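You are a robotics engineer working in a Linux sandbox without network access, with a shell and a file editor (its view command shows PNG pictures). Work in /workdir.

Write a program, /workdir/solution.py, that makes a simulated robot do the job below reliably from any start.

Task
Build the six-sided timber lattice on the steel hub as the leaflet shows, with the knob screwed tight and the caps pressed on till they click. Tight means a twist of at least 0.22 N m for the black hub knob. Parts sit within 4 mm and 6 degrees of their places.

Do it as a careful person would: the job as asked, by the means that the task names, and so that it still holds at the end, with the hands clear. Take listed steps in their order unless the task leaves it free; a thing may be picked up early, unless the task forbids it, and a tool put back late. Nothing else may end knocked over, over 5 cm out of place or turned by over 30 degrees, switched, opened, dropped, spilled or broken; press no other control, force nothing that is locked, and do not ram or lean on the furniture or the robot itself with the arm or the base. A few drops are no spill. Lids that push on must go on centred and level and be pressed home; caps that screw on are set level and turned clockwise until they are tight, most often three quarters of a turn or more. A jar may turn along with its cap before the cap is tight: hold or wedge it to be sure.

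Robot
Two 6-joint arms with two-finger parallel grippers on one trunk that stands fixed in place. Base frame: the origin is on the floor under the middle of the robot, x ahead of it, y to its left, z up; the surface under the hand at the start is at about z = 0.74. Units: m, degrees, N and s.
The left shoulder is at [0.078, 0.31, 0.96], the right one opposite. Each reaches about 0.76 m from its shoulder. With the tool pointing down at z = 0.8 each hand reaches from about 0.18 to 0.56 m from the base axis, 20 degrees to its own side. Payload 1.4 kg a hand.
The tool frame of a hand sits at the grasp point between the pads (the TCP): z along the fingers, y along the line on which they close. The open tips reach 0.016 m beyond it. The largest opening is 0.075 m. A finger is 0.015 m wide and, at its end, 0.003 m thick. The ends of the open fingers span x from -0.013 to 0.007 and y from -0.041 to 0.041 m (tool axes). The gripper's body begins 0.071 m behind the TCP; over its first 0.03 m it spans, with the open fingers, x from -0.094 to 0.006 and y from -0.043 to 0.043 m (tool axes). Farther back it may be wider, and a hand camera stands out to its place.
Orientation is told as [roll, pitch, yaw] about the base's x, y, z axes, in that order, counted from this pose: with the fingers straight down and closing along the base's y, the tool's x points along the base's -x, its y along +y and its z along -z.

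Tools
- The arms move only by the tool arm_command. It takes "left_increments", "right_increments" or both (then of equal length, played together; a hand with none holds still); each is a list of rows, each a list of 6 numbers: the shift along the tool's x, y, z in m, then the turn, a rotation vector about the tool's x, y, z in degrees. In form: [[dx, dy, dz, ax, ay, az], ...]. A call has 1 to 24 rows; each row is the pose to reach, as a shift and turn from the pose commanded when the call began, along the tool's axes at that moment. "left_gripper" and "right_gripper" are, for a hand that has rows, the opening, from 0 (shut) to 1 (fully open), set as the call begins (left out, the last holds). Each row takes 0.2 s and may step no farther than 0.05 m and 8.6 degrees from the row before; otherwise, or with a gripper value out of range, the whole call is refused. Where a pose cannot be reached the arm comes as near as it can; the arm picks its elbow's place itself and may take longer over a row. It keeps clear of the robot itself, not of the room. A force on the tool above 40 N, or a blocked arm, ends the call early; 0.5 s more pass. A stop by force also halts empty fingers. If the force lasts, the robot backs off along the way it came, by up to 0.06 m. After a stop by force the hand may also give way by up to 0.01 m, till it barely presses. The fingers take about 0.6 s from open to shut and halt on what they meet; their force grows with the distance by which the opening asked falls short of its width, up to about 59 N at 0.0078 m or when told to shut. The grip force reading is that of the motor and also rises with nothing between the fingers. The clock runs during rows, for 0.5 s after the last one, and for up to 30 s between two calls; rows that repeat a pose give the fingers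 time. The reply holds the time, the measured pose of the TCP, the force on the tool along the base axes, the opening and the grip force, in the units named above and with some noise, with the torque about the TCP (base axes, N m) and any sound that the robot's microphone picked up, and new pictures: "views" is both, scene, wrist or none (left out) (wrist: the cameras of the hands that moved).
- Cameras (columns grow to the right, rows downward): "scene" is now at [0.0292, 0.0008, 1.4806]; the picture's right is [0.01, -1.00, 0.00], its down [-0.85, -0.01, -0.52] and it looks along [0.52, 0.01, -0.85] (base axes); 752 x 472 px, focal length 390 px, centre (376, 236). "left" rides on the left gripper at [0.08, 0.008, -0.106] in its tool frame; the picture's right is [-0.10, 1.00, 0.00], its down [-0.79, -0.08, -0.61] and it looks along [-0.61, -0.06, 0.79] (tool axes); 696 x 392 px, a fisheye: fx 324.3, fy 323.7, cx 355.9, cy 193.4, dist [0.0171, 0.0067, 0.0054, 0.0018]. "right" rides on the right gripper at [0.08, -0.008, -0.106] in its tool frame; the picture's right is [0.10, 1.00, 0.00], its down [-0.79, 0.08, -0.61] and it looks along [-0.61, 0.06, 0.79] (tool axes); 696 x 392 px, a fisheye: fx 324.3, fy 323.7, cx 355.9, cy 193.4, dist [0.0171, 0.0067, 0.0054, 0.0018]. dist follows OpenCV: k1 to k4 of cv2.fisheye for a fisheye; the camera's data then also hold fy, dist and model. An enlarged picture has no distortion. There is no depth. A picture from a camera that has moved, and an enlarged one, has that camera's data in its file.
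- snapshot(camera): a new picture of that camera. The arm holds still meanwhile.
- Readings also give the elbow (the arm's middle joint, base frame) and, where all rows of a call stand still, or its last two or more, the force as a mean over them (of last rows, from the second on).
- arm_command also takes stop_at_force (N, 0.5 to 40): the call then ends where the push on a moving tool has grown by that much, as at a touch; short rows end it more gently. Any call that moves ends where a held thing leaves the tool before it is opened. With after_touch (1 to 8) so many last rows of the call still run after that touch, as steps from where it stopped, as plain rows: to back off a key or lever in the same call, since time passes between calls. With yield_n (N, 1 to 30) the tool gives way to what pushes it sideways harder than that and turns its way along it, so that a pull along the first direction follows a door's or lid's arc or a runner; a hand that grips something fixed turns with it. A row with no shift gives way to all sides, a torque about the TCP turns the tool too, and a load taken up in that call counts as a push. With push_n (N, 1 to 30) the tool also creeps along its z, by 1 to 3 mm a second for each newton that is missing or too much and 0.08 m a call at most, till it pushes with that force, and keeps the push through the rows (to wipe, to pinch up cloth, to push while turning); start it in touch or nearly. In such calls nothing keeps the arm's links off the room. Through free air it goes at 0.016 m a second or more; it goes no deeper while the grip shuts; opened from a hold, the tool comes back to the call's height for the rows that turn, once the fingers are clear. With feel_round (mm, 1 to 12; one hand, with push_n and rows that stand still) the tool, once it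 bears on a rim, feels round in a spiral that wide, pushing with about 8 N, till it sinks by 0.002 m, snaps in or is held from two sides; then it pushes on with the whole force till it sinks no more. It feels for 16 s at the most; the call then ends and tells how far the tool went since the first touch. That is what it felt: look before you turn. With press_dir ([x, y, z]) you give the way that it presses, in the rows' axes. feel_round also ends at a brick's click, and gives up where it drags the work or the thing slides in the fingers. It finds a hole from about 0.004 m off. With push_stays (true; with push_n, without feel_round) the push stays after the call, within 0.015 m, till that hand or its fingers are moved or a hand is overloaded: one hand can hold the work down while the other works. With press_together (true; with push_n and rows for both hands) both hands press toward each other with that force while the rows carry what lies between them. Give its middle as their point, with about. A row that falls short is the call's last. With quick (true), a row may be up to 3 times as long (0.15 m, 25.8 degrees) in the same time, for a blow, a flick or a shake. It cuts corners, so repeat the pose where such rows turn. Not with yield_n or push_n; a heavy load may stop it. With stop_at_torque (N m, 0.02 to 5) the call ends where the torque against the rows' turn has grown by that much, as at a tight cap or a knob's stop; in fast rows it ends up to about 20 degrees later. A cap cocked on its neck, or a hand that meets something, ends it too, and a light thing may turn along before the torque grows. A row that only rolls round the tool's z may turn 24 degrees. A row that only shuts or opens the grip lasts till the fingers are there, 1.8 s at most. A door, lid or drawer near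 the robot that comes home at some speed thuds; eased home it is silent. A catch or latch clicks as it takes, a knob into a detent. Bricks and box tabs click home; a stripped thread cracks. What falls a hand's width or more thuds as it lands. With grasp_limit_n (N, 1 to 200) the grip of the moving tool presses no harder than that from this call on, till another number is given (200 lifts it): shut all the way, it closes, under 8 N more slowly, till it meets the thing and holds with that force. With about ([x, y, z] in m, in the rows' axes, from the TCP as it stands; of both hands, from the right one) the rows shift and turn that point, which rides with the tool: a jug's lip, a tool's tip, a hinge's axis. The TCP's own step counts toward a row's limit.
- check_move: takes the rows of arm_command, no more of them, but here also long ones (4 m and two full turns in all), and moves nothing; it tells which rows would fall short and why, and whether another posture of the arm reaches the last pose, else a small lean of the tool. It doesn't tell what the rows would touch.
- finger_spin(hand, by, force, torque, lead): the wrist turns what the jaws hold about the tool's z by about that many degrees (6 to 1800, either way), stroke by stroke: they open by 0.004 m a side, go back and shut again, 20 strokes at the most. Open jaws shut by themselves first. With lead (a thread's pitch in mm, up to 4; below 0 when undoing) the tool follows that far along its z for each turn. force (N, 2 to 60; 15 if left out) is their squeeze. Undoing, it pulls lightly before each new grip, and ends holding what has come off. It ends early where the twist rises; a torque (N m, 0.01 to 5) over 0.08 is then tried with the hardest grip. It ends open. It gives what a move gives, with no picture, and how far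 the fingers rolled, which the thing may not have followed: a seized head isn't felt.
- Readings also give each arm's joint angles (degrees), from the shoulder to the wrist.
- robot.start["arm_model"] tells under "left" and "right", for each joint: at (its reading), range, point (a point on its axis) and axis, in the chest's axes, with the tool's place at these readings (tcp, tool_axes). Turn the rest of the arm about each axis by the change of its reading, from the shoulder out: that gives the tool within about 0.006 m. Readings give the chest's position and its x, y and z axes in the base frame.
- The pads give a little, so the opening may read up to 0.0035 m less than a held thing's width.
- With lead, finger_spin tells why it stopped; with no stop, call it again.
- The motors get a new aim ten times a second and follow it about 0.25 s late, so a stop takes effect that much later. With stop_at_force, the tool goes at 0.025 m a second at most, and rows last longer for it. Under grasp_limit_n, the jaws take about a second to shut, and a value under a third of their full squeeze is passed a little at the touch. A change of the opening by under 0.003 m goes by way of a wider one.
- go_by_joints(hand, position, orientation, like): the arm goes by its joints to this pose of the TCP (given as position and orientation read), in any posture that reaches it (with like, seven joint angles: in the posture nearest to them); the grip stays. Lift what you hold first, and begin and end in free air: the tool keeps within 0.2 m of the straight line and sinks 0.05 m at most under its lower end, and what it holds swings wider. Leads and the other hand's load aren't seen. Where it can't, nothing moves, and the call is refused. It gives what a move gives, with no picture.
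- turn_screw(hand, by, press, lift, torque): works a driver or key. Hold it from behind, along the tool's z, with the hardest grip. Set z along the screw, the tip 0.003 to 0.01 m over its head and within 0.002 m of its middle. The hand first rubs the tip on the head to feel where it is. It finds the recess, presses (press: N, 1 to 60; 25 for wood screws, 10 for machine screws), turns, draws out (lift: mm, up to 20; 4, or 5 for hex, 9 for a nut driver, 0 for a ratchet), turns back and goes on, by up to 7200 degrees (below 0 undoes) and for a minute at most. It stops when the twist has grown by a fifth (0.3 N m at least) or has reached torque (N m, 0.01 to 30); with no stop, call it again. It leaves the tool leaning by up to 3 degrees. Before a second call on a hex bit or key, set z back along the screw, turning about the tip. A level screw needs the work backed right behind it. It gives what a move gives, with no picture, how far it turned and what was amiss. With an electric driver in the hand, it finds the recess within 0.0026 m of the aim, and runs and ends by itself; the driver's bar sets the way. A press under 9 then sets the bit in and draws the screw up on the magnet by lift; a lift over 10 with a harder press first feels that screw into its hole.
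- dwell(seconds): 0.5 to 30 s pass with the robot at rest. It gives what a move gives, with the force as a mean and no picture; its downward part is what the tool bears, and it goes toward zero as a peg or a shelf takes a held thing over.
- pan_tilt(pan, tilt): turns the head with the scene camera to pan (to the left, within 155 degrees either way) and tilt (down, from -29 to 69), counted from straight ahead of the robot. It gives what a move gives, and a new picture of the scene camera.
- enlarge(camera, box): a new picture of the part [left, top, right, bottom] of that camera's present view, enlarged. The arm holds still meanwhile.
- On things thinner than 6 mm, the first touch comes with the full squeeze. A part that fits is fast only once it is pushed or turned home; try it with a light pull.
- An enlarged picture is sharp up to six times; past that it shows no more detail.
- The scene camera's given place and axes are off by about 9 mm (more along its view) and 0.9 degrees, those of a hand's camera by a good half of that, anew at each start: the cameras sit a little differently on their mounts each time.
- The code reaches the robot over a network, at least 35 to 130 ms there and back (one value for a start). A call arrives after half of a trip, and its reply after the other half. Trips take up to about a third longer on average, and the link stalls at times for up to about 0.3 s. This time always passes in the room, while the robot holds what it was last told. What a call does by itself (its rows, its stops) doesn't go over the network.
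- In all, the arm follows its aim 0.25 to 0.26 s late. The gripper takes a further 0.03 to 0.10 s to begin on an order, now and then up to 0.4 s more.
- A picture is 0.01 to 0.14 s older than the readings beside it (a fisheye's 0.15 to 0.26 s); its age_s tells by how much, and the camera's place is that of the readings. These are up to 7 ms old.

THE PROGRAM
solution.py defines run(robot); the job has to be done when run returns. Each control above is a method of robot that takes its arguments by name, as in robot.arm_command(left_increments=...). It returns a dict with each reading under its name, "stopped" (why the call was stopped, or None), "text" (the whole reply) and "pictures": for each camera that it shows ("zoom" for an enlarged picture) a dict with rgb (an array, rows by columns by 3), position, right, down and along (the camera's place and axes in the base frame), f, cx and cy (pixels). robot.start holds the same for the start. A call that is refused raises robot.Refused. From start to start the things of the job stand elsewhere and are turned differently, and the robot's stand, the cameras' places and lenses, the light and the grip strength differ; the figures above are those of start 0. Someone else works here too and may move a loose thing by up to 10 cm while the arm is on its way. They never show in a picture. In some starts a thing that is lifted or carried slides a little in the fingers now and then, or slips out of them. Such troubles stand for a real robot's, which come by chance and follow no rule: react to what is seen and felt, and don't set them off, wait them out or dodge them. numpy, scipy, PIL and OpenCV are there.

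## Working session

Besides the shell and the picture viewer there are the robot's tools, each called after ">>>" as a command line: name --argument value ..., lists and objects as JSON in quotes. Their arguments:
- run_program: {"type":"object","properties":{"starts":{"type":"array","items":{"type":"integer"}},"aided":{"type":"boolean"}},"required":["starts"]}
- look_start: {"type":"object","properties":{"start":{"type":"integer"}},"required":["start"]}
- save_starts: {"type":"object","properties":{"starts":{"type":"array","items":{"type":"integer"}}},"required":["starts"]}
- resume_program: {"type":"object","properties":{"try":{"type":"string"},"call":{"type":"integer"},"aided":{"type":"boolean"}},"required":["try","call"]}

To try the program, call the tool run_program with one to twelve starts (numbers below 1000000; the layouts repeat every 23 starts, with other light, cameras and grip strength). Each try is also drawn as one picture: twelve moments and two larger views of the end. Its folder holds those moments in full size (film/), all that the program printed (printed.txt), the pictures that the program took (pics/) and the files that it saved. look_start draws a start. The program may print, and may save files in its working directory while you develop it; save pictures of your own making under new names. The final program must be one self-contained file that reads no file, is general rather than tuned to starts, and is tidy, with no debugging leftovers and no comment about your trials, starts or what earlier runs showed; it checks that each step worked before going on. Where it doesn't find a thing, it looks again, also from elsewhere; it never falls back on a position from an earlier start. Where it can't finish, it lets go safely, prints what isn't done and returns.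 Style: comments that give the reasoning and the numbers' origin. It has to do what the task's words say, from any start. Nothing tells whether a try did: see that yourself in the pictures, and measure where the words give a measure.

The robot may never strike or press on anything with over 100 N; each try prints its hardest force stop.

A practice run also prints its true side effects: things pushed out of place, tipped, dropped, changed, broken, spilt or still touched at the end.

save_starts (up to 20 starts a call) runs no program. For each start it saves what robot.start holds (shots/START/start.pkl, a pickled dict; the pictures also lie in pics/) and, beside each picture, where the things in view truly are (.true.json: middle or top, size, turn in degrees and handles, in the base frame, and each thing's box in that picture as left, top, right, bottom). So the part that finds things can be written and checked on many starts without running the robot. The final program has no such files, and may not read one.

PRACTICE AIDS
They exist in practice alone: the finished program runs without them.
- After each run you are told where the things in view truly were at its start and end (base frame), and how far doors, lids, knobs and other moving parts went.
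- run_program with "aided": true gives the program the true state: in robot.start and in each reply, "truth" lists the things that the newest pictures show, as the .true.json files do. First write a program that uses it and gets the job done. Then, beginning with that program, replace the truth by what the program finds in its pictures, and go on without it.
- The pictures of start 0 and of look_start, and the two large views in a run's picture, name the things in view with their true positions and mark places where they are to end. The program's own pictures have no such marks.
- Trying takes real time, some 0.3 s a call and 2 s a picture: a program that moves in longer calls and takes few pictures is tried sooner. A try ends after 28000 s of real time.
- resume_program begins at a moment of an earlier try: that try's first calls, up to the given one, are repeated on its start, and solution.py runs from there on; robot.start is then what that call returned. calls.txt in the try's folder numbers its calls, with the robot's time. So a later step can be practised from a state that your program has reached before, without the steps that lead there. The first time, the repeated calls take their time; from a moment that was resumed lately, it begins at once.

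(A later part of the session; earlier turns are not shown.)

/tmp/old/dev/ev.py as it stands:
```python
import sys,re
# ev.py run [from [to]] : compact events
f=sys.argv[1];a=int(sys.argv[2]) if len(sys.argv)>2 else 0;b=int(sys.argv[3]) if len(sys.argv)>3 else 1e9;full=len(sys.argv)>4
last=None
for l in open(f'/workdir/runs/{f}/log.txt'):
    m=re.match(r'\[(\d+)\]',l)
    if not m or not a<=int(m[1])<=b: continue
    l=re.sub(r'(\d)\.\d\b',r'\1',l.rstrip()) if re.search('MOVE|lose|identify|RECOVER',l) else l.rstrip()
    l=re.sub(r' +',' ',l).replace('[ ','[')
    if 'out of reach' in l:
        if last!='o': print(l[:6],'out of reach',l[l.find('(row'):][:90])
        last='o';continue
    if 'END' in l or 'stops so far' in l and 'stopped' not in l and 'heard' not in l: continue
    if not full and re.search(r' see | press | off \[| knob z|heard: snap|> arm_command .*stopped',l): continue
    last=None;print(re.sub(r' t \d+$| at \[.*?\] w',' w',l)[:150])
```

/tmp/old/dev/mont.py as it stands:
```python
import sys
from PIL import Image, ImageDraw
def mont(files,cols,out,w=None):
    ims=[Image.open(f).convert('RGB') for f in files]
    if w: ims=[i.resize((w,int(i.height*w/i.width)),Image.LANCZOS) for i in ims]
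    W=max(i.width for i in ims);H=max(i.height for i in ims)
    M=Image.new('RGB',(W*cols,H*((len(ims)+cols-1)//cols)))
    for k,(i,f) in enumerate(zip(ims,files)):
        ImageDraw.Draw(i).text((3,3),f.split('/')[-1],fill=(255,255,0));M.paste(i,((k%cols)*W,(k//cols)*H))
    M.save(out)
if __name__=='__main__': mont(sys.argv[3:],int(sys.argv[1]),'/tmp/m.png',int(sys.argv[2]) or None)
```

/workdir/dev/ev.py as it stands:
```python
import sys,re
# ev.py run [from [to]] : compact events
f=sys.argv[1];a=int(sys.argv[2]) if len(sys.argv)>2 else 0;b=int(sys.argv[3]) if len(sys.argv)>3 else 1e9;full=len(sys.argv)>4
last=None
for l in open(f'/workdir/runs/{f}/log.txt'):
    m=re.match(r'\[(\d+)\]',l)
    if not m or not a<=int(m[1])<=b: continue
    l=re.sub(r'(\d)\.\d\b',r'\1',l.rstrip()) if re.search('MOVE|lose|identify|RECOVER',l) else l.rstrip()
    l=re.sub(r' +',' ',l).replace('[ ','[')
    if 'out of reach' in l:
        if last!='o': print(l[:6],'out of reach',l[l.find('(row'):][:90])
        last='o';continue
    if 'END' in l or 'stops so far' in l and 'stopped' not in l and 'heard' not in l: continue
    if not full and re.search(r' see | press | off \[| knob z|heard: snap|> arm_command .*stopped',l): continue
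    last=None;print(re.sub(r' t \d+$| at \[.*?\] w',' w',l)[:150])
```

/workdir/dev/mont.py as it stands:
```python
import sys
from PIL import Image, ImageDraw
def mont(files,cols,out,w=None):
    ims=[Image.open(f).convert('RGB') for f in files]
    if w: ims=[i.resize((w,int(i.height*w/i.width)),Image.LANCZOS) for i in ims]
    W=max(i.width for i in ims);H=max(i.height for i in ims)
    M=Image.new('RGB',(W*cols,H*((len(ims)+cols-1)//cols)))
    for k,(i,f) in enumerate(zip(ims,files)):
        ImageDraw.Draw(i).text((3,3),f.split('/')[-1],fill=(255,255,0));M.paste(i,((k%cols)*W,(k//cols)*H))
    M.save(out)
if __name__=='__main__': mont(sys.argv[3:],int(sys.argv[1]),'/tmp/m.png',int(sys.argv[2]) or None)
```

```bash
cd /workdir; e(){ echo "=== $1 $2-$3"; python3 dev/ev.py 034_start$1 $2 $3 $4; }; e 75 205 235 1; e 76 228 250 1; e 77 535 555 1; e 77 695 712 1; e 70 650 672 1; e 71 718 735 1
```

```text
=== 75 205-235
[208] see s98 s94 s96 l89 l92 l82 k81 l94 l85 l100 | arm [-0.5 -0.2 0.7] hub [0.4 0.4] 1.3s
[208] after off [0.1 0.1 -0.2 0.1 -0.0 -0.1] F [-4.5 2.0 0.2] op 35.5
[208] MOVE mount spoke 6 left seat 1 from [627 516 740] lean 0 tilt 30 w 22 cost 10 w
[210] see s94 c86 c77 c92 | arm [-0.5 -0.2 0.8] hub [0.0 -0.0] 0.5s
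[211] see s93 c87 c82 | arm [0.2 0.8 0.3] hub [-0.0 0.0] 0.4s
[214] SETBACK the fingers don't get down beside a spoke
[214] RECOVER spoke held False op 34 at [627 516 740]
[217] SETBACK a joint of the left arm is at its end
[221] ROUND step 2 missing [] hub [413.2 60.7 9.9] skews [-0.8 -1.1 -0.9 -0.8 -1.0]
[221] MOVE carry spoke 6 left to [508 463] from [627 516 740] lean 0 tilt 36 w 8 cost 6 w
[222] see s70 | arm [0.9 1.3 1.0] hub [0.0 -0.0] 0.3s
[223] see s81 c86 | arm [-0.7 0.2 -0.5] hub [0.0 0.0] 0.3s
[229] see S86 c86 c85 c90 | arm [-0.5 0.9 0.2] hub [0.0 0.0] held [-0.4 -0.4 0.1 -0.5 0.0 0.4] 0.6s
[233] MOVE mount spoke 6 left seat 1 from [508 462 740] lean 0 tilt 12 w 22 cost 0 w
[234] see s95 c77 c77 c80 c85 | arm [0.2 -0.6 0.0] hub [0.0 0.3] 1.0s
[235] see s86 c78 c84 c86 | arm [-0.9 1.5 -0.4] hub [-0.0 0.1] 0.5s
=== 76 228-250
[231] see s88 s95 h84 s84 s93 s98 k79 l98 l69 | arm [-0.1 -0.0 0.0] hub [0.1 0.0] 1.4s
[231] after off [-0.1 -0.4 -0.0 0.0 0.1 0.1] F [1.3 0.1 0.1] op 35.4
[231] MOVE carry spoke 5 left to [494 257] from [646 513 740] lean 0 tilt 46 w 22 cost 4 w
[233] see s94 c83 c87 c95 | arm [-0.0 -0.0 0.8] hub [0.0 -0.0] 0.5s
[234] see s82 c86 c85 l92 c89 c87 | arm [-0.0 -1.4 -0.8] hub [0.0 0.0] 0.9s
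[237] SETBACK the fingers don't get down beside a spoke
[237] RECOVER spoke held False op 34 at [646 513 740]
[243] ROUND step 2 missing [] hub [369.0 40.4 19.5] skews [-0.7 -1.0 -1.5 -0.7 -0.8]
[243] MOVE carry spoke 5 left to [384 587] from [646 513 740] lean 0 tilt 36 w 22 cost 5 w
[245] see c86 s98 c85 l89 c82 c93 | arm [1.2 -0.8 0.3] hub [0.0 -0.0] 0.8s
[246] see c86 s98 c83 l89 c83 c95 | arm [-0.8 -0.4 0.6] hub [0.0 -0.0] 0.6s
=== 77 535-555
[537] see l94 s75 s79 k84 s87 l98 s95 s98 c83 c80 | arm [-0.4 0.3 -0.0] hub [0.2 -0.7] 1.5s
[537] after off [0.9 0.1 0.0 -0.2 -0.1 0.4] F [-0.4 0.2 0.2] op 36.6
[537] MOVE carry lath 13 right to [387 -158] from [691 -419 740] lean 0 tilt 46 w 24 cost 22 w
[539] see l92 | arm [0.2 0.8 0.3] hub [-0.0 0.0] 0.3s
[540] see l92 | arm [-1.6 0.0 -0.8] hub [-0.1 -0.0] 0.3s
[543] SETBACK the fingers don't get down beside a lath
[543] RECOVER lath held False op 36 at [691 -419 740]
[550] ROUND step 5 missing [] hub [373.6 79.0 17.7] skews [1.1 1.1 1.9 1.6 1.6 1.6]
[550] MOVE carry lath 13 right to [356 -169] from [691 -419 740] lean 0 tilt 46 w 24 cost 16 w
[552] see l91 | arm [0.4 -0.3 1.4] hub [0.0 -0.0] 0.3s
[553] see l95 | arm [-0.5 0.3 -0.0] hub [-0.0 0.0] 0.3s
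=== 77 695-712
[698] see c76 l70 l91 s77 c73 c67 k78 s95 c87 | arm [0.3 0.3 0.8] hub [-0.6 -0.2] 1.3s
[698] after off [-0.2 -0.4 0.0 0.1 -0.1 -0.0] F [3.6 -1.7 0.5] op 31.7
[698] MOVE mount cap 19 right seat 5 from [605 -22 740] lean 0 tilt 36 w 19 cost 3 w
[702] see l91 c89 c85 | arm [0.2 -0.4 -0.2] hub [-0.4 0.2] 0.4s
[703] see l79 c93 c92 | arm [0.0 -0.3 -0.0] hub [-0.0 0.2] 0.6s
[703] SETBACK there is no room beside a cap
[703] RECOVER cap held False op 30 at [628 34 740]
[710] ROUND step 6 missing [] hub [373.6 78.9 17.5] skews [1.4 1.1 1.7 1.7 1.5 1.6]
[710] MOVE mount cap 19 left seat 5 from [628 34 740] lean 0 tilt 36 w 19 cost 7 w
[712] see l94 s84 c88 | arm [-1.1 0.2 -0.0] hub [-0.0 -0.0] 0.3s
=== 70 650-672
[650] > arm_command heard: snap
[650] see C86 l94 l99 s96 s89 l97 | arm [-0.2 -0.1 -0.1] hub [0.1 0.0] held [-0.0 0.0 0.0 0.1 0.1 0.0] 0.8s
[651] slid off [-0.0 0.5 -0.9 0.2 -0.2 0.0] F [0.8 -2.9 0.6] op 17.6
[655] see c75 l96 s62 l96 | arm [0.0 -0.1 0.1] hub [-0.1 0.2] 0.6s
[655] after off [-0.9 0.0 -0.0 0.0 -0.2 -0.0] F [-1.7 2.6 -0.8] op 31.7
[655] MOVE mount cap 18 left seat 5 from [218 354 740] lean 0 tilt 30 w 19 cost 5 w
[657] see c80 l94 c74 s81 s75 s86 k81 c50 | arm [0.1 0.4 -0.0] hub [-0.1 -0.4] 1.2s
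[658] see c71 l91 s87 s70 | arm [-0.6 -0.0 -0.1] hub [0.3 0.0] 1.1s
[662] SETBACK a joint of the left arm is at its end
[662] RECOVER cap held True op 17 at [218 354 768]
[665] see C85 c72 l97 s88 c74 s81 s99 k89 l75 | arm [0.7 0.6 -0.1] hub [-0.4 -0.3] held [-0.6 -0.0 0.2 0.1 0.2 0.0] 1.6s
[672] ROUND step 6 missing [] hub [369.8 -1.7 38.5] skews [1.5 0.9 0.9 1.4 1.7 1.2]
[672] MOVE mount cap 18 right seat 5 from [267 215 740] lean 0 tilt 24 w 19 cost 2 w
=== 71 718-735
[720] lined off [-0.5 0.0 11.9 -0.1 0.2 -0.2] F [-0.2 0.4 -0.6] op 17.9
[722] > arm_command heard: snap
[722] press 4 0 dz -3.8 F [-0.4 -0.2 1.3]
[723] see C56 s94 l60 s95 k84 c81 l83 s85 s99 c83 | arm [0.8 -0.5 0.4] hub [-0.1 -0.0] held [-0.0 -0.0 0.4 -0.1 -0.0 0.0] 1.4s
[724] slid off [0.6 -0.1 -0.3 0.3 -0.6 -0.1] F [-0.2 -1.1 -0.8] op 17.9
[728] see c58 l89 l63 s92 c77 k74 s92 l69 c83 | arm [-0.1 -0.1 -0.1] hub [0.5 0.1] 1.4s
[728] after off [0.0 -0.4 0.2 -0.0 0.0 -0.0] F [1.9 -1.7 0.2] op 31.8
[728] MOVE mount cap 14 left seat 1 from [227 164 740] lean 0 tilt 30 w 19 cost 3 w
[728] SETBACK a joint of the left arm is at its end
[728] RECOVER cap held False op 31 at [227 164 740]
[735] ROUND step 6 missing [] hub [371.0 -39.8 38.4] skews [1.6 0.9 0.4 0.8 1.0 1.0]
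[735] MOVE mount cap 14 left seat 1 from [227 164 740] lean 0 tilt 12 w 19 cost 6 w
```

```bash
cd /workdir; grep -n 'knob z\| see ' runs/034_start78/log.txt | awk -F'[][]' '$2>395 && $2<590' | cut -c1-200 | sed 's/^[0-9]*://'; ls runs/034_start78/s04[6-9]*; python3 dev/mont.py 2 696 $(ls runs/034_start78/s04[4-9]*.jpg | tail -3) runs/034_start78/s0501.jpg; cp /tmp/m.png /tmp/m1.png; ls runs/034_start69/s02[0-6]*; python3 dev/mont.py 3 600 runs/034_start69/s0211i.jpg runs/034_start69/s021[468]i.jpg runs/034_start69/s0220i.jpg runs/034_start69/s0222i.jpg
```

```text
[399]   knob z 31.9 stroke 180 twist 0.00 [-5  5 12] F [5.2 3.6 7.2] hub [377.7 -60.0  40.4]
[403]   see k77 h76 s55 s81 s89 s91 s79 c83 | arm [0.1 0.0 0.1] hub [0.0 0.0] 1.1s
[407]   knob z 31.0 stroke 180 twist 0.00 [0 8 6] F [1.5 1.1 7.1] hub [377.7 -60.0  40.4]
[411]   see k76 h71 s60 s88 s79 s83 s93 c88 c86 c71 | arm [-0.1  0.6 -0.2] hub [-0.1 -0.1] 1.4s
[416]   knob z 30.7 stroke 185 twist 0.00 [-3  5  8] F [3.9 3.1 8.8] hub [377.6 -60.1  40.3]
[420]   see k75 s61 s88 s78 s77 s90 s99 c81 | arm [-0.5 -0.1 -0.2] hub [0.3 0.0] 1.2s
[424]   knob z 30.1 stroke 180 twist 0.00 [-3  7  9] F [3.6 4.0 7.8] hub [377.9 -60.0  40.4]
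[428]   see k81 s62 s81 s86 s90 s83 c77 | arm [-0.3  0.7  0.3] hub [ 0.0 -0.3] 1.5s
[454]   knob z 29.3 stroke 180 twist 0.00 [ 1 13  6  9  6  5  4  8  4  7  7  6  8  8  2  7 10  8 11  4  9  9  6  8  9] F [ 3.6  3.4 26.8] hub [377.9 -60.4  40.3]
[458]   see k52 s58 s85 s77 s91 s82 s99 c81 | arm [-0.2  0.4  0.0] hub [-0.2  0.0] 1.1s
[484]   knob z 27.8 stroke 180 twist 0.00 [-2  6  7  5 13  6  8  7  8  5  6  9  9  6  8  9  6  9  8 12 10  8  3  9 11] F [ 0.6  0.3 26.7] hub [377.7 -60.4  40.2]
[488]   see s63 s80 s78 s87 s75 c64 | arm [-0.7  1.1 -0.4] hub [ 0.0 -0.3] 1.3s
[500]   see k55 h70 s71 s79 s73 s77 s71 s94 c69 c84 | arm [0.1 0.7 0.0] hub [ 0.1 -0.1] 1.6s
[501]   see k70 h73 s67 s91 s78 s72 s65 s98 c78 | arm [-0.7 -0.6 -0.3] hub [0.2 0.1] 1.4s
[528]   knob z 28.5 stroke 175 twist 0.00 [-1  6  6  8  2  5  8  7  5  6  5 10  6  5 10  6  6 14  7  8  1 10 10  5  4] F [ 1.2  1.6 25.4] hub [377.6 -60.3  40.1]
[532]   see k77 s76 s82 s82 s80 s67 c79 | arm [ 0.8  0.7 -0.3] hub [-0.3 -0.3] 1.1s
[558]   knob z 28.0 stroke 175 twist 0.00 [1 5 4 8 7 6 6 7 7 0 4 6 7 6 6 7 6 8 8 6 6 2 8 6 9] F [ 1.8  2.1 25.1] hub [377.3 -60.6  40.1]
[562]   see k74 s73 s81 s85 s91 s68 c81 | arm [ 0.1  0.2 -0.0] hub [0.0 0.0] 1.0s
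[583]   knob z 27.4 stroke 175 twist 1.00 [-2  5  5 15 11 12 13  5  7 12 17 19 26 26 26 50 39 52 57] F [ 2.2  0.8 26.5] hub [377.3 -60.5  40.1]
[586]   see k64 h85 s86 s79 s69 s90 s85 s80 c78 l92 | arm [ 0.6 -0.6 -0.3] hub [-0.6  0.5] 1.8s
runs/034_start78/s0488.jpg
runs/034_start69/s0201.jpg
runs/034_start69/s0206.jpg
runs/034_start69/s0211i.jpg
runs/034_start69/s0213.jpg
runs/034_start69/s0214i.jpg
runs/034_start69/s0215.jpg
runs/034_start69/s0216i.jpg
runs/034_start69/s0217.jpg
runs/034_start69/s0218i.jpg
runs/034_start69/s0219.jpg
runs/034_start69/s0220i.jpg
runs/034_start69/s0221.jpg
runs/034_start69/s0222i.jpg
runs/034_start69/s0226.jpg
runs/034_start69/s0227.jpg
runs/034_start69/s0232.jpg
runs/034_start69/s0239.jpg
runs/034_start69/s0240.jpg
runs/034_start69/s0246.jpg
runs/034_start69/s0253.jpg
runs/034_start69/s0262i.jpg
runs/034_start69/s0264.jpg
runs/034_start69/s0265i.jpg
runs/034_start69/s0267.jpg
runs/034_start69/s0268.jpg
```

View /tmp/m1.png

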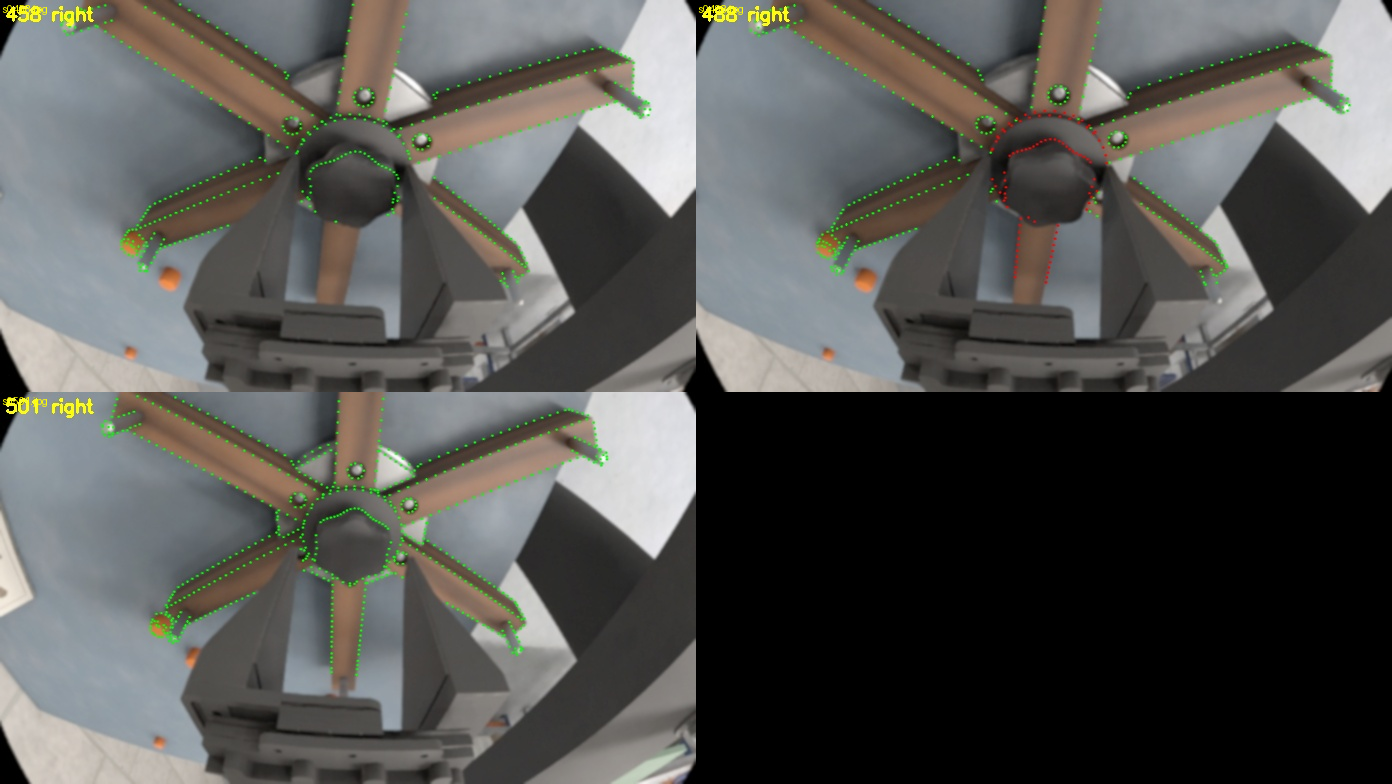

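View /tmp/m.png

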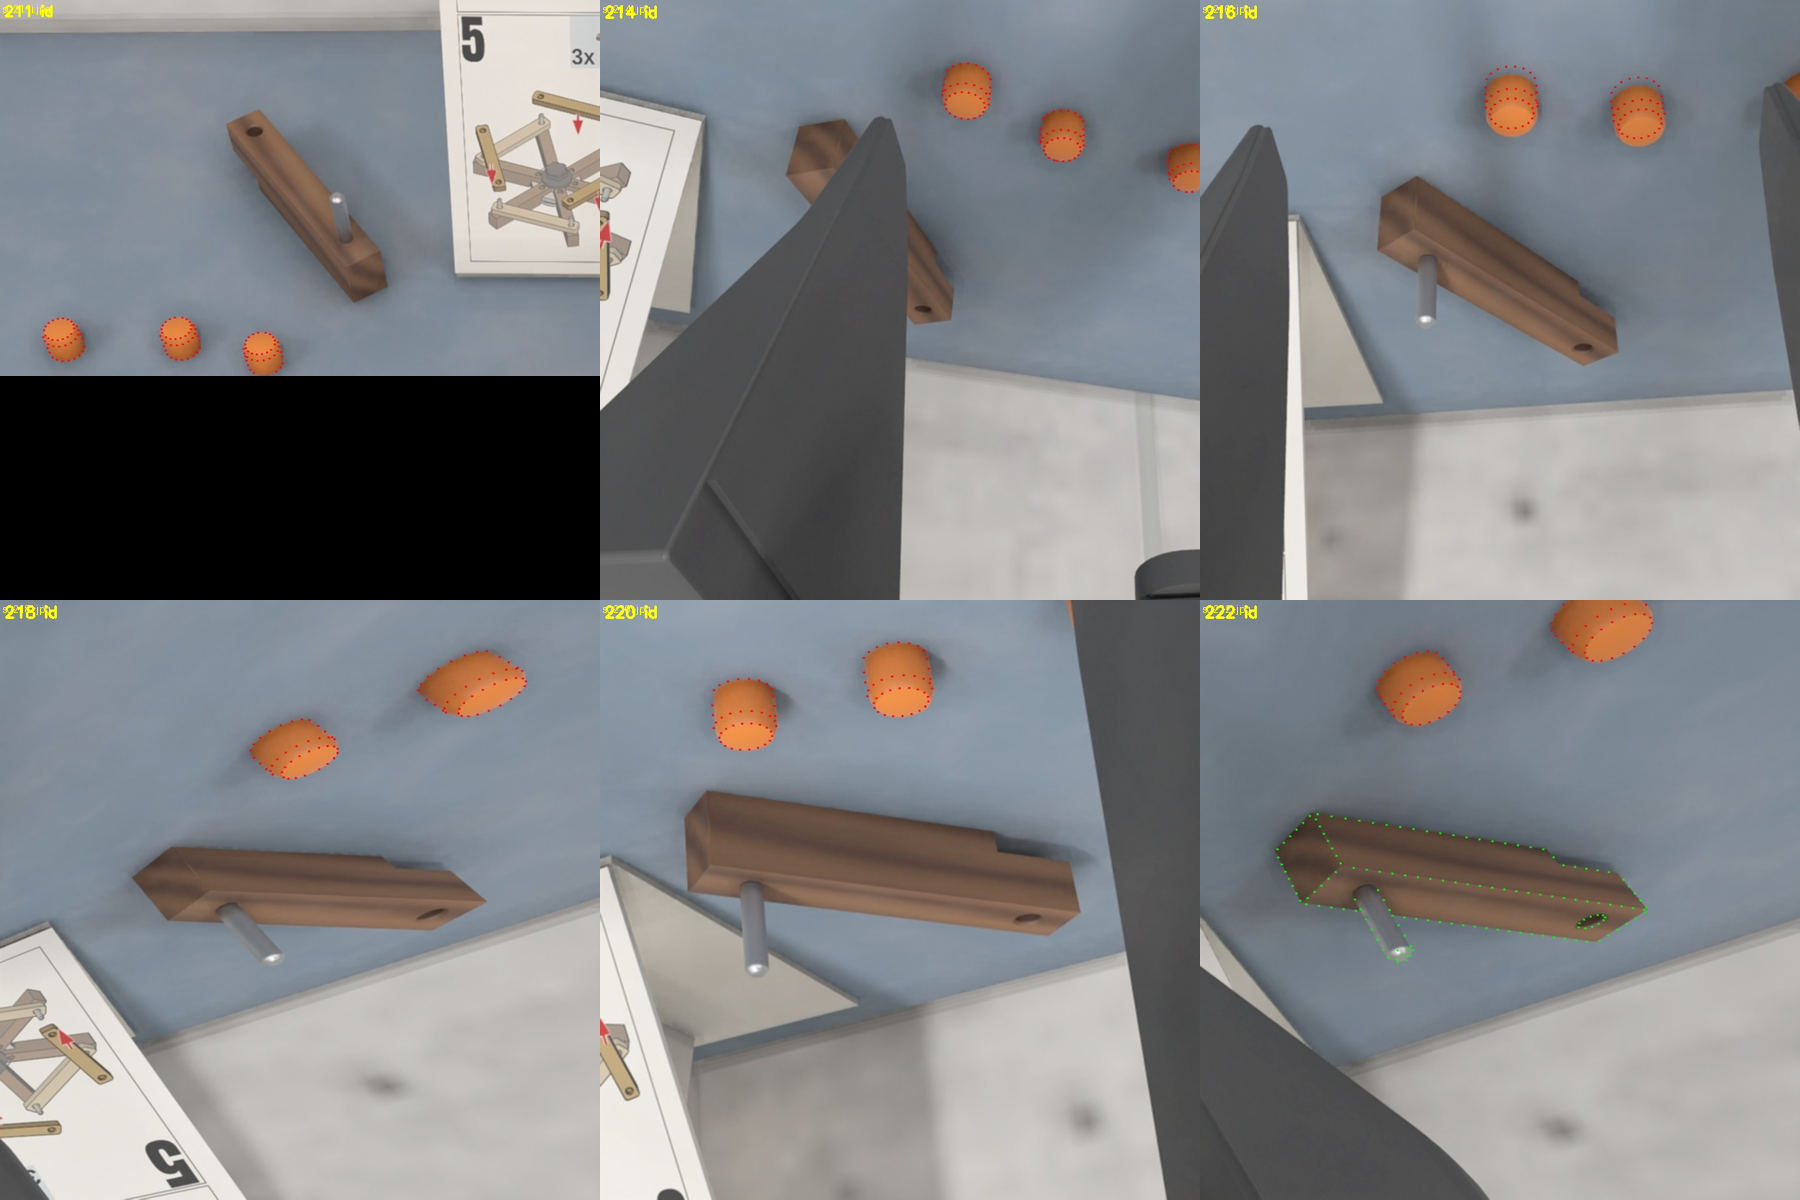

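```bash
cd /workdir; python3 dev/ev.py 034_start69 0 210 | cut -c1-140; sed -n 140,385p src/a40_belief.py; cat dev/rp.py
```

```text
[43] identify left spoke False [809 214 740]
[47] identify right spoke False [830 225 740]
[48] identify right lath True [373 -553 740] [372 -552 740 0 0 112]
[52] identify left spoke False [795 205 740]
[57] identify right spoke False [791 200 740]
[58] identify right spoke False [849 245 740]
[62] identify left spoke False [811 229 740]
[66] identify right spoke False [781 196 740]
[68] ROUND step 2 missing [(6, 'spoke')] hub [459.3 -88.6 36.3] skews []
[68] MOVE carry spoke 5 left to [489 308] from [516 66 740] lean 0 tilt 24 w 22 cost 4 w
[81] MOVE carry hub 0 right to [420 40] from [459 -88 740] lean 0 tilt 12 w 8 cost 0 w
[94] MOVE mount spoke 4 left seat 5 from [429 286 740] lean 0 tilt 12 w 22 cost 0 w
[117] MOVE mount spoke 1 left seat 2 from [336 246 740] lean 0 tilt 0 w 22 cost 0 w
[135] MOVE mount spoke 2 left seat 1 from [453 437 740] lean 0 tilt 12 w 22 cost 0 w
[156] MOVE mount spoke 5 left seat 3 from [490 308 740] lean 0 tilt 12 w 22 cost 1 w
[177] MOVE carry spoke 3 left to [493 443] from [590 436 740] lean 0 tilt 36 w 8 cost 7 w
[188] MOVE mount spoke 3 left seat 4 from [493 442 740] lean 0 tilt 24 w 22 cost 0 w
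[206] SETBACK no part for step 2 can be taken
    def bodies(self, x):
        """The shape and pose of all that may hide something."""
        shapes = {thing: thing.kind.shape for thing in self.things} | self.screens
        return {frame: (shape, frame.locate(x)[0]) for frame, shape in shapes.items()}

    def outlines(self, things, x):
        camera, bodies = self.camera.locate(x)[0], self.bodies(x)
        return {thing: Outline(self.picture, camera, thing.kind, thing.locate(x)[0],
                               [body for other, body in bodies.items() if other is not thing])
                for thing in things}

    def lacks(self, part, least=0.4):
        """Whether the part's place is in plain view, and less than that share of it has the part's colour."""
        camera, points = self.camera.pose, apply(part.pose, part.kind.core)
        seen = apply(inverse(camera), points)
        pixels = self.picture.project(seen)
        clear = (seen[:, 2] > 0.02) & self.picture.inside(pixels)
        for other, (shape, place) in self.bodies(self.belief.x).items():
            if other is not part:
                clear &= ~shape.hides(apply(inverse(place), camera[:3, 3]), apply(inverse(place), points), 2 * MM)
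        return clear.mean() > 0.3 and self.picture.sample(self.picture.tone(part.kind, 0.5), pixels[None, clear]).mean() < least

    def visible(self, things):
        """The outlines of those things of which enough should show for a fit."""
        camera = inverse(self.camera.pose)
        ahead = [thing for thing in things if (camera @ thing.pose)[2, 3] > 0]
        return {thing: o for thing, o in self.outlines(ahead, self.belief.x).items() if len(o) >= 20 and o.share > 0.2}

    def follow(self, outlines, x):
        """Bring the outlines up to this state; tell each thing's twist against the camera."""
        camera, camera_J = self.camera.locate(x)
        rates = []
        for thing, outline in outlines.items():
            place, J = thing.locate(x)
            outline.follow(camera, place)
            rates.append(J - camera_J)
        return rates

    def doubts(self, flow, root):
        """The main ways (columns) in which the state may be off so that it shows in the pixels."""
        _, sizes, ways = np.linalg.svd(flow @ root / np.sqrt(len(flow)), full_matrices=False)
        return root @ ways[:min(9, (sizes > 0.35).sum())].T, norm(sizes)

    def search(self, outlines):
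        """A state under which the outlines lie within a pixel or two of where they belong."""
        values, vectors = np.linalg.eigh(self.belief.P)
        root, x = vectors * np.sqrt(np.maximum(values, 0)), self.belief.x
        for coarse in (True, True, False):
            rates = self.follow(outlines, x)
            ways, doubt = self.doubts(np.vstack([o.across @ J for o, J in zip(outlines.values(), rates)]), root)
            if coarse and doubt > 4:
                x = x + ways @ self.by_colour(outlines, [J @ ways for J in rates], doubt)
                root = root * max(0.2, 3 / doubt)
            elif not coarse and ways.size:
                x = x + ways @ self.by_edges(outlines, [J @ ways for J in rates], doubt)
        return x

    def by_colour(self, outlines, rates, doubt):
        """Slide the rims until each thing's colour is inside of them and not outside."""
        rims = []
        for outline, rate in zip(outlines.values(), rates):
            rim = np.flatnonzero(outline.rim)
            rim = rim[::1 + len(rim) * len(outlines) // 200]
            if len(rim):
                rims.append((outline, rim, (outline.flow[rim] @ rate).reshape(-1, rate.shape[1]).T))

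        def score(tries, reach):
            total = np.zeros(len(tries))
            for outline, rim, flow in rims:
                width = min(reach, 8 * outline.scale)   # no part is thinner than 16 mm, as seen
                pixels = outline.pixel[rim] + (tries @ flow).reshape(len(tries), -1, 2)
                tone, step = self.picture.tone(outline.kind, reach * 0.6), width * outline.normal[rim]
                total += (self.picture.sample(tone, pixels - step) - self.picture.sample(tone, pixels + step)).mean(1)
            return total / max(len(rims), 1)

        return climb(score, rates[0].shape[1], np.geomspace(np.clip(doubt / 2.5, 2.5, 12), 2, 5), self.random)

    def by_edges(self, outlines, rates, doubt):
        """Slide the outlines until most of their points lie on edges."""
        reach = int(np.clip(3.5 * doubt, 4, 16))
        every = 1 + sum(map(len, outlines.values())) // 400
        likeness = np.vstack([outline.contrast(reach)[1] for outline in outlines.values()])[::every]
        across = np.vstack([o.across @ rate for o, rate in zip(outlines.values(), rates)])[::every]
        weight = np.concatenate([outline.weight for outline in outlines.values()])[::every]
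        likeness = np.pad(likeness, ((0, 0), (1, 1)), constant_values=0.1)

        def score(tries, blur):
            columns = np.clip(np.rint(tries @ across.T).astype(int) + reach + 1, 0, 2 * reach + 2)
            smooth = ndimage.gaussian_filter1d(likeness, blur, axis=1, mode="nearest")
            return smooth[np.arange(len(weight)), columns] @ weight / weight.sum()

        return climb(score, across.shape[1], (1.2, 0.8, 0.4), self.random)

    def refine(self, outlines, x, reaches):
        """Pull the outlines onto their edges; tell the state and its covariance."""
        for reach in reaches:
            for step in range(2):
                rates = self.follow(outlines, x)
                H, g = np.zeros((6 * len(rates),) * 2), np.zeros(6 * len(rates))
                for k, (thing, outline) in enumerate(outlines.items()):
                    if step == 0:
                        outline.match(round(reach * max(1, outline.scale / 3)))
                    own_H, own_g = outline.evidence(reach / 2 * max(1, outline.scale / 3))
                    # Lens and model are good to 0.15 % of the distance and 0.2 degrees, no more.
                    place = thing.locate(x)[0]
                    distance = norm(place[:3, 3] - self.camera.locate(x)[0][:3, 3])
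                    floor = twist(place) * spread(1.5 * distance, 0.2)
                    damping = np.linalg.inv(np.eye(6) + own_H @ floor @ floor.T)
                    rows = slice(6 * k, 6 * k + 6)
                    H[rows, rows], g[rows] = damping @ own_H, damping @ own_g
                x, P = self.belief.solve(np.vstack(rates), H, g, x)
        self.follow(outlines, x)
        return x, P

    def trial(self, things):
        """Fit these together, and tell the state, its covariance and the outlines that fit."""
        outlines = {thing: o for thing, o in self.outlines(things, self.belief.x).items() if len(o) >= 10}
        if not outlines:
            return self.belief.x, self.belief.P, {}
        x = self.search(outlines)
        outlines = {thing: o for thing, o in self.outlines(things, x).items() if len(o) >= 10}
        for reaches in ((3, 2.5, 2), (2,), (2,)):
            if not outlines:
                break
            x, P = self.refine(outlines, x, reaches)
            for thing, outline in outlines.items():
                outline.judge(thing.locate(x)[0])
            good = {thing: outline for thing, outline in outlines.items() if outline.quality >= self.GOOD}
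            if len(good) == len(outlines):
                return x, P, good
            outlines = good
        return self.belief.x, self.belief.P, {}

    def fit(self, things, least=1):
        """Fit these together; if at least so many fit, believe it and tell which."""
        x, P, good = self.trial(things)
        if len(good) < least:
            return {}
        self.belief.x, self.belief.P = x, P
        return good

    def track(self, things, frame, sigmas, least=1, level=True):
        """Fit these, granting that frame has moved by the first of sigmas that makes them fit."""
        for sigma in sigmas:
            frame.loosen(np.zeros(6))
            before = self.belief.P.copy()
            frame.loosen(sigma, level)
            good = self.fit(things, least)
            if good:
                return good
            self.belief.P = before
        return {}

    def adopt(self, part, place, sigma, blur):
        """Forget where a part was, and take it to lie where this picture shows it, to within blur."""
        part.put(place, None, sigma)
        belief = self.belief
        camera, camera_J = self.camera.locate(belief.x)
        J = np.linalg.solve(twist(shift(*place[:3, 3])), part.locate(belief.x)[1] - camera_J)[:3]
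        ray = unit(place[:3, 3] - camera[:3, 3])
        belief.x, belief.P = belief.solve(J, (np.eye(3) - np.outer(ray, ray)) / blur ** 2, np.zeros(3), belief.x)

    def guesses(self, part, place):
        """The ways in which a part that was spotted there may lie: kind, and the arguments of adopt."""
        eye = self.camera.pose[:3, 3]
        for kind in part.kind.lies if part.strayed else [part.kind]:
            for way in kind.ways:
                angle = 0 if not kind.period else 12 if kind is CAP_ON_SIDE else 5
                if place[2, 3] == TABLE:   # colour alone places a thing to some 3 mm, unless one end of it is hidden
                    for blur in (3 * MM, 15 * MM)[:1 + (part.strayed and part.kind.upright in (SPOKE, LATH))]:
                        yield kind, place @ way, sliding(100, angle), blur
                    continue
                for height in TABLE + np.array([8, 26, 44]) * MM:
                    slid = (eye - place[:3, 3]) * (height - place[2, 3]) / (eye[2] - place[2, 3])
                    yield kind, shift(*slid) @ place @ way, spread(np.array([100, 100, 9]), np.array([10, 10, angle])), 5 * MM

    def borne(self, part, x):
        """Whether the part would rest on something in this state, rather than float or stick in it."""
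        place = part.locate(x)[0]
        points, core = apply(place, part.kind.shape.points), apply(place, part.kind.core)
        gaps = [points[:, 2].min() - TABLE]
        for thing in self.things:
            to_thing = inverse(thing.locate(x)[0])
            gaps.append(thing.kind.shape.gap(apply(to_thing, points)).min())
            if np.mean(thing.kind.shape.gap(apply(to_thing, core)) < 0) > 0.3:
                return False
        return gaps[0] > -6 * MM and min(gaps) < 10 * MM

    def identify(self, part, place):
        """Fit a part that was spotted there, in each way that it may lie; tell if one fits."""
        belief, upright, fits = self.belief, part.kind, []
        before = belief.x, belief.P, part.anchor
        # A part that leans on another half fits as a flat one, so a flat one has to fit well.
        least = 0.7 if part.strayed and place[2, 3] == TABLE else self.GOOD
        for part.kind, *guess in list(self.guesses(part, place)):
            belief.x, belief.P = before[0].copy(), before[1].copy()
            self.adopt(part, *guess)
            x, P, good = self.trial([part])
            if good and good[part].quality >= least and self.borne(part, x):
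                fits.append((good[part].quality + good[part].detail, (x, P, part.anchor), part.kind))
        _, (belief.x, belief.P, part.anchor), part.kind = max(fits, key=lambda fit: fit[0], default=(0, before, upright))
        part.known = bool(fits)
        return part.known

    def spot(self, kind, allowed, count, height):
        """Up to count level places at that height where the kind's colour fills its shape and ends round it."""
        picture, camera = self.picture, self.camera.pose
        tone = picture.tone(kind, 0.5).copy()

        def erase(shape, place):
            for corners in shape.corners:
                seen = apply(inverse(camera) @ place, corners)
                if seen[:, 2].min() > 0.01:
                    rim = cv2.convexHull(np.rint(picture.project(seen)).astype(np.int32))
                    cv2.fillConvexPoly(tone, rim, 0)
                    cv2.polylines(tone, [rim], True, 0, 2)

        def score(places):
            pixels = picture.project(apply(inverse(camera) @ flat(*places.T, height), np.vstack([kind.core, kind.hem])))
            tones = picture.sample(tone, pixels) * picture.inside(pixels, 0)
            return tones[:, :len(kind.core)].mean(1) - tones[:, len(kind.core):].mean(1)

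        # Above the bench, a part may lie in front of the known ones, but not show against its own colour.
        for frame, (shape, place) in self.bodies(self.belief.x).items():
            if height == TABLE or frame in self.screens or frame.kind.name in (kind.name, HUB.name * (kind is KNOB)):
                erase(shape, place)
        seeds = picture.ground(camera, np.argwhere(tone > 0.5)[:, ::-1], height + kind.core[:, 2].mean())[:, :2]
        seeds = np.unique(np.rint(seeds[allowed(seeds, camera)] / (5 * MM)), axis=0) * 5 * MM
        yaws = np.arange(0, np.pi, 7.5 * DEG) if kind.period >= np.pi else np.zeros(1)
        places, found = np.c_[np.repeat(seeds, len(yaws), 0), np.tile(yaws, len(seeds))], []
        while len(found) < count and len(places):
            scores = score(places)
            best, steps = places[scores.argmax()], np.array([3 * MM, 3 * MM, 4 * DEG * (len(yaws) > 1)])
            if scores.max() < 0.35:
                break
            tries = best + self.random.standard_normal((400, 3)) * steps
            found.append(flat(*tries[np.argsort(-score(tries))[:20]].mean(0), height))
            erase(kind.shape, found[-1])
            places = places[(scores > 0.15) & (norm(places[:, :2] - best[:2]) > 15 * MM)]
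        return found


def sliding(distance, angle):
    """The spread (mm, degrees) of something that stays flat on what it lies on."""
    return spread(np.array([distance, distance, 0]), np.array([0, 0, angle]))

import sys
_a=sys.argv;__name__='rp'
exec(open('fake.py').read().split('def main')[0])
import st;st.dump=lambda *a:None
_f=Arm.follow
def follow(s,readings,*a,**k):
    j,room=s.linkage.solve(np.array(readings));i=room.argmin()
    print('   follow',s.name,len(readings),'end',readings[-1][:3,3]*1e3,np.round(j[-1]/DEG).astype(int),'minroom %.0f at %d'%(room[i]/DEG,i),np.round(j[i]/DEG).astype(int) if room[i]<5*DEG else '')
    return _f(s,readings,*a,**k)
Arm.follow=follow
_G['t']=0
def rp(run,n):
    import re
    fs=sorted(int(re.findall(r'state_(\d+)',f)[0]) for f in glob.glob(f'../runs/{run}/state_*.pkl'));n=max(k for k in fs if k<=n)
    job=load(f'../runs/{run}/state_{n}.pkl');_G['n']=n;job.robot=Fake(job,0)
    print('state',n,[(a.name,np.round(a.joints/DEG).astype(int)) for a in job.arms]);return job
def pic(run,n,cam):
    import json
    from PIL import Image
    fs=sorted(glob.glob(f'../runs/{run}/pics/*_{cam}.png'),key=lambda f:abs(int(os.path.basename(f).split('_')[0])-n));print(fs[0])
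    d=json.load(open(fs[0][:-4]+'.json'));d['rgb']=np.array(Image.open(fs[0]).convert('RGB'));return d
def pic_at(run,arm):
    import json
    from PIL import Image
    want=(arm.reading@arm.camera.anchor)[:3,3]
    f=min(glob.glob(f'../runs/{run}/pics/*_{arm.name}.json'),key=lambda f:norm(np.array(json.load(open(f))['position'])-want))
    d=json.load(open(f));print(f,norm(np.array(d['position'])-want));d['rgb']=np.array(Image.open(f[:-5]+'.png').convert('RGB'));return d
_j=Outline.judge
def judge(s,place):
    _j(s,place)
    if _G.get('j'):
        hit = ramp(s.trust, 0, 0.5) * ramp(np.abs(s.misfit()) / max(1, 0.35 * s.scale), 1.6, 0.8)
        tells = s.weight[:, None] * (s.across[:, :3] @ place[:3, :2]) ** 2;tells += 0.02 * tells.sum(1, keepdims=True)
        print('   judge',s.kind.name,len(s),'q',np.round(hit@tells/tells.sum(0)*100),'detail %.2f'%s.detail,'share %.2f scale %.1f'%(s.share,s.scale));_G['o']=s,hit,tells
Outline.judge=judge
def show_hits(sight,box=None,k=3):
    s,hit,tells=_G['o'];im=cv2.resize(np.ascontiguousarray(sight.picture.colour[...,::-1]).astype(np.uint8),None,fx=k,fy=k,interpolation=cv2.INTER_CUBIC);im=(255*(im/255.)**.7).astype(np.uint8)
    for p,h,t in zip(s.pixel,hit,tells[:,0]/tells[:,0].sum()): cv2.circle(im,tuple(int(a) for a in np.round(((p+.5)*k-.5)*16)),int(16+600*t),(0,int(255*h),int(255*(1-h))),1,cv2.LINE_AA,4)
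    if box: im=im[box[1]*k:box[3]*k,box[0]*k:box[2]*k]
    cv2.imwrite('/tmp/m.png',im)
```

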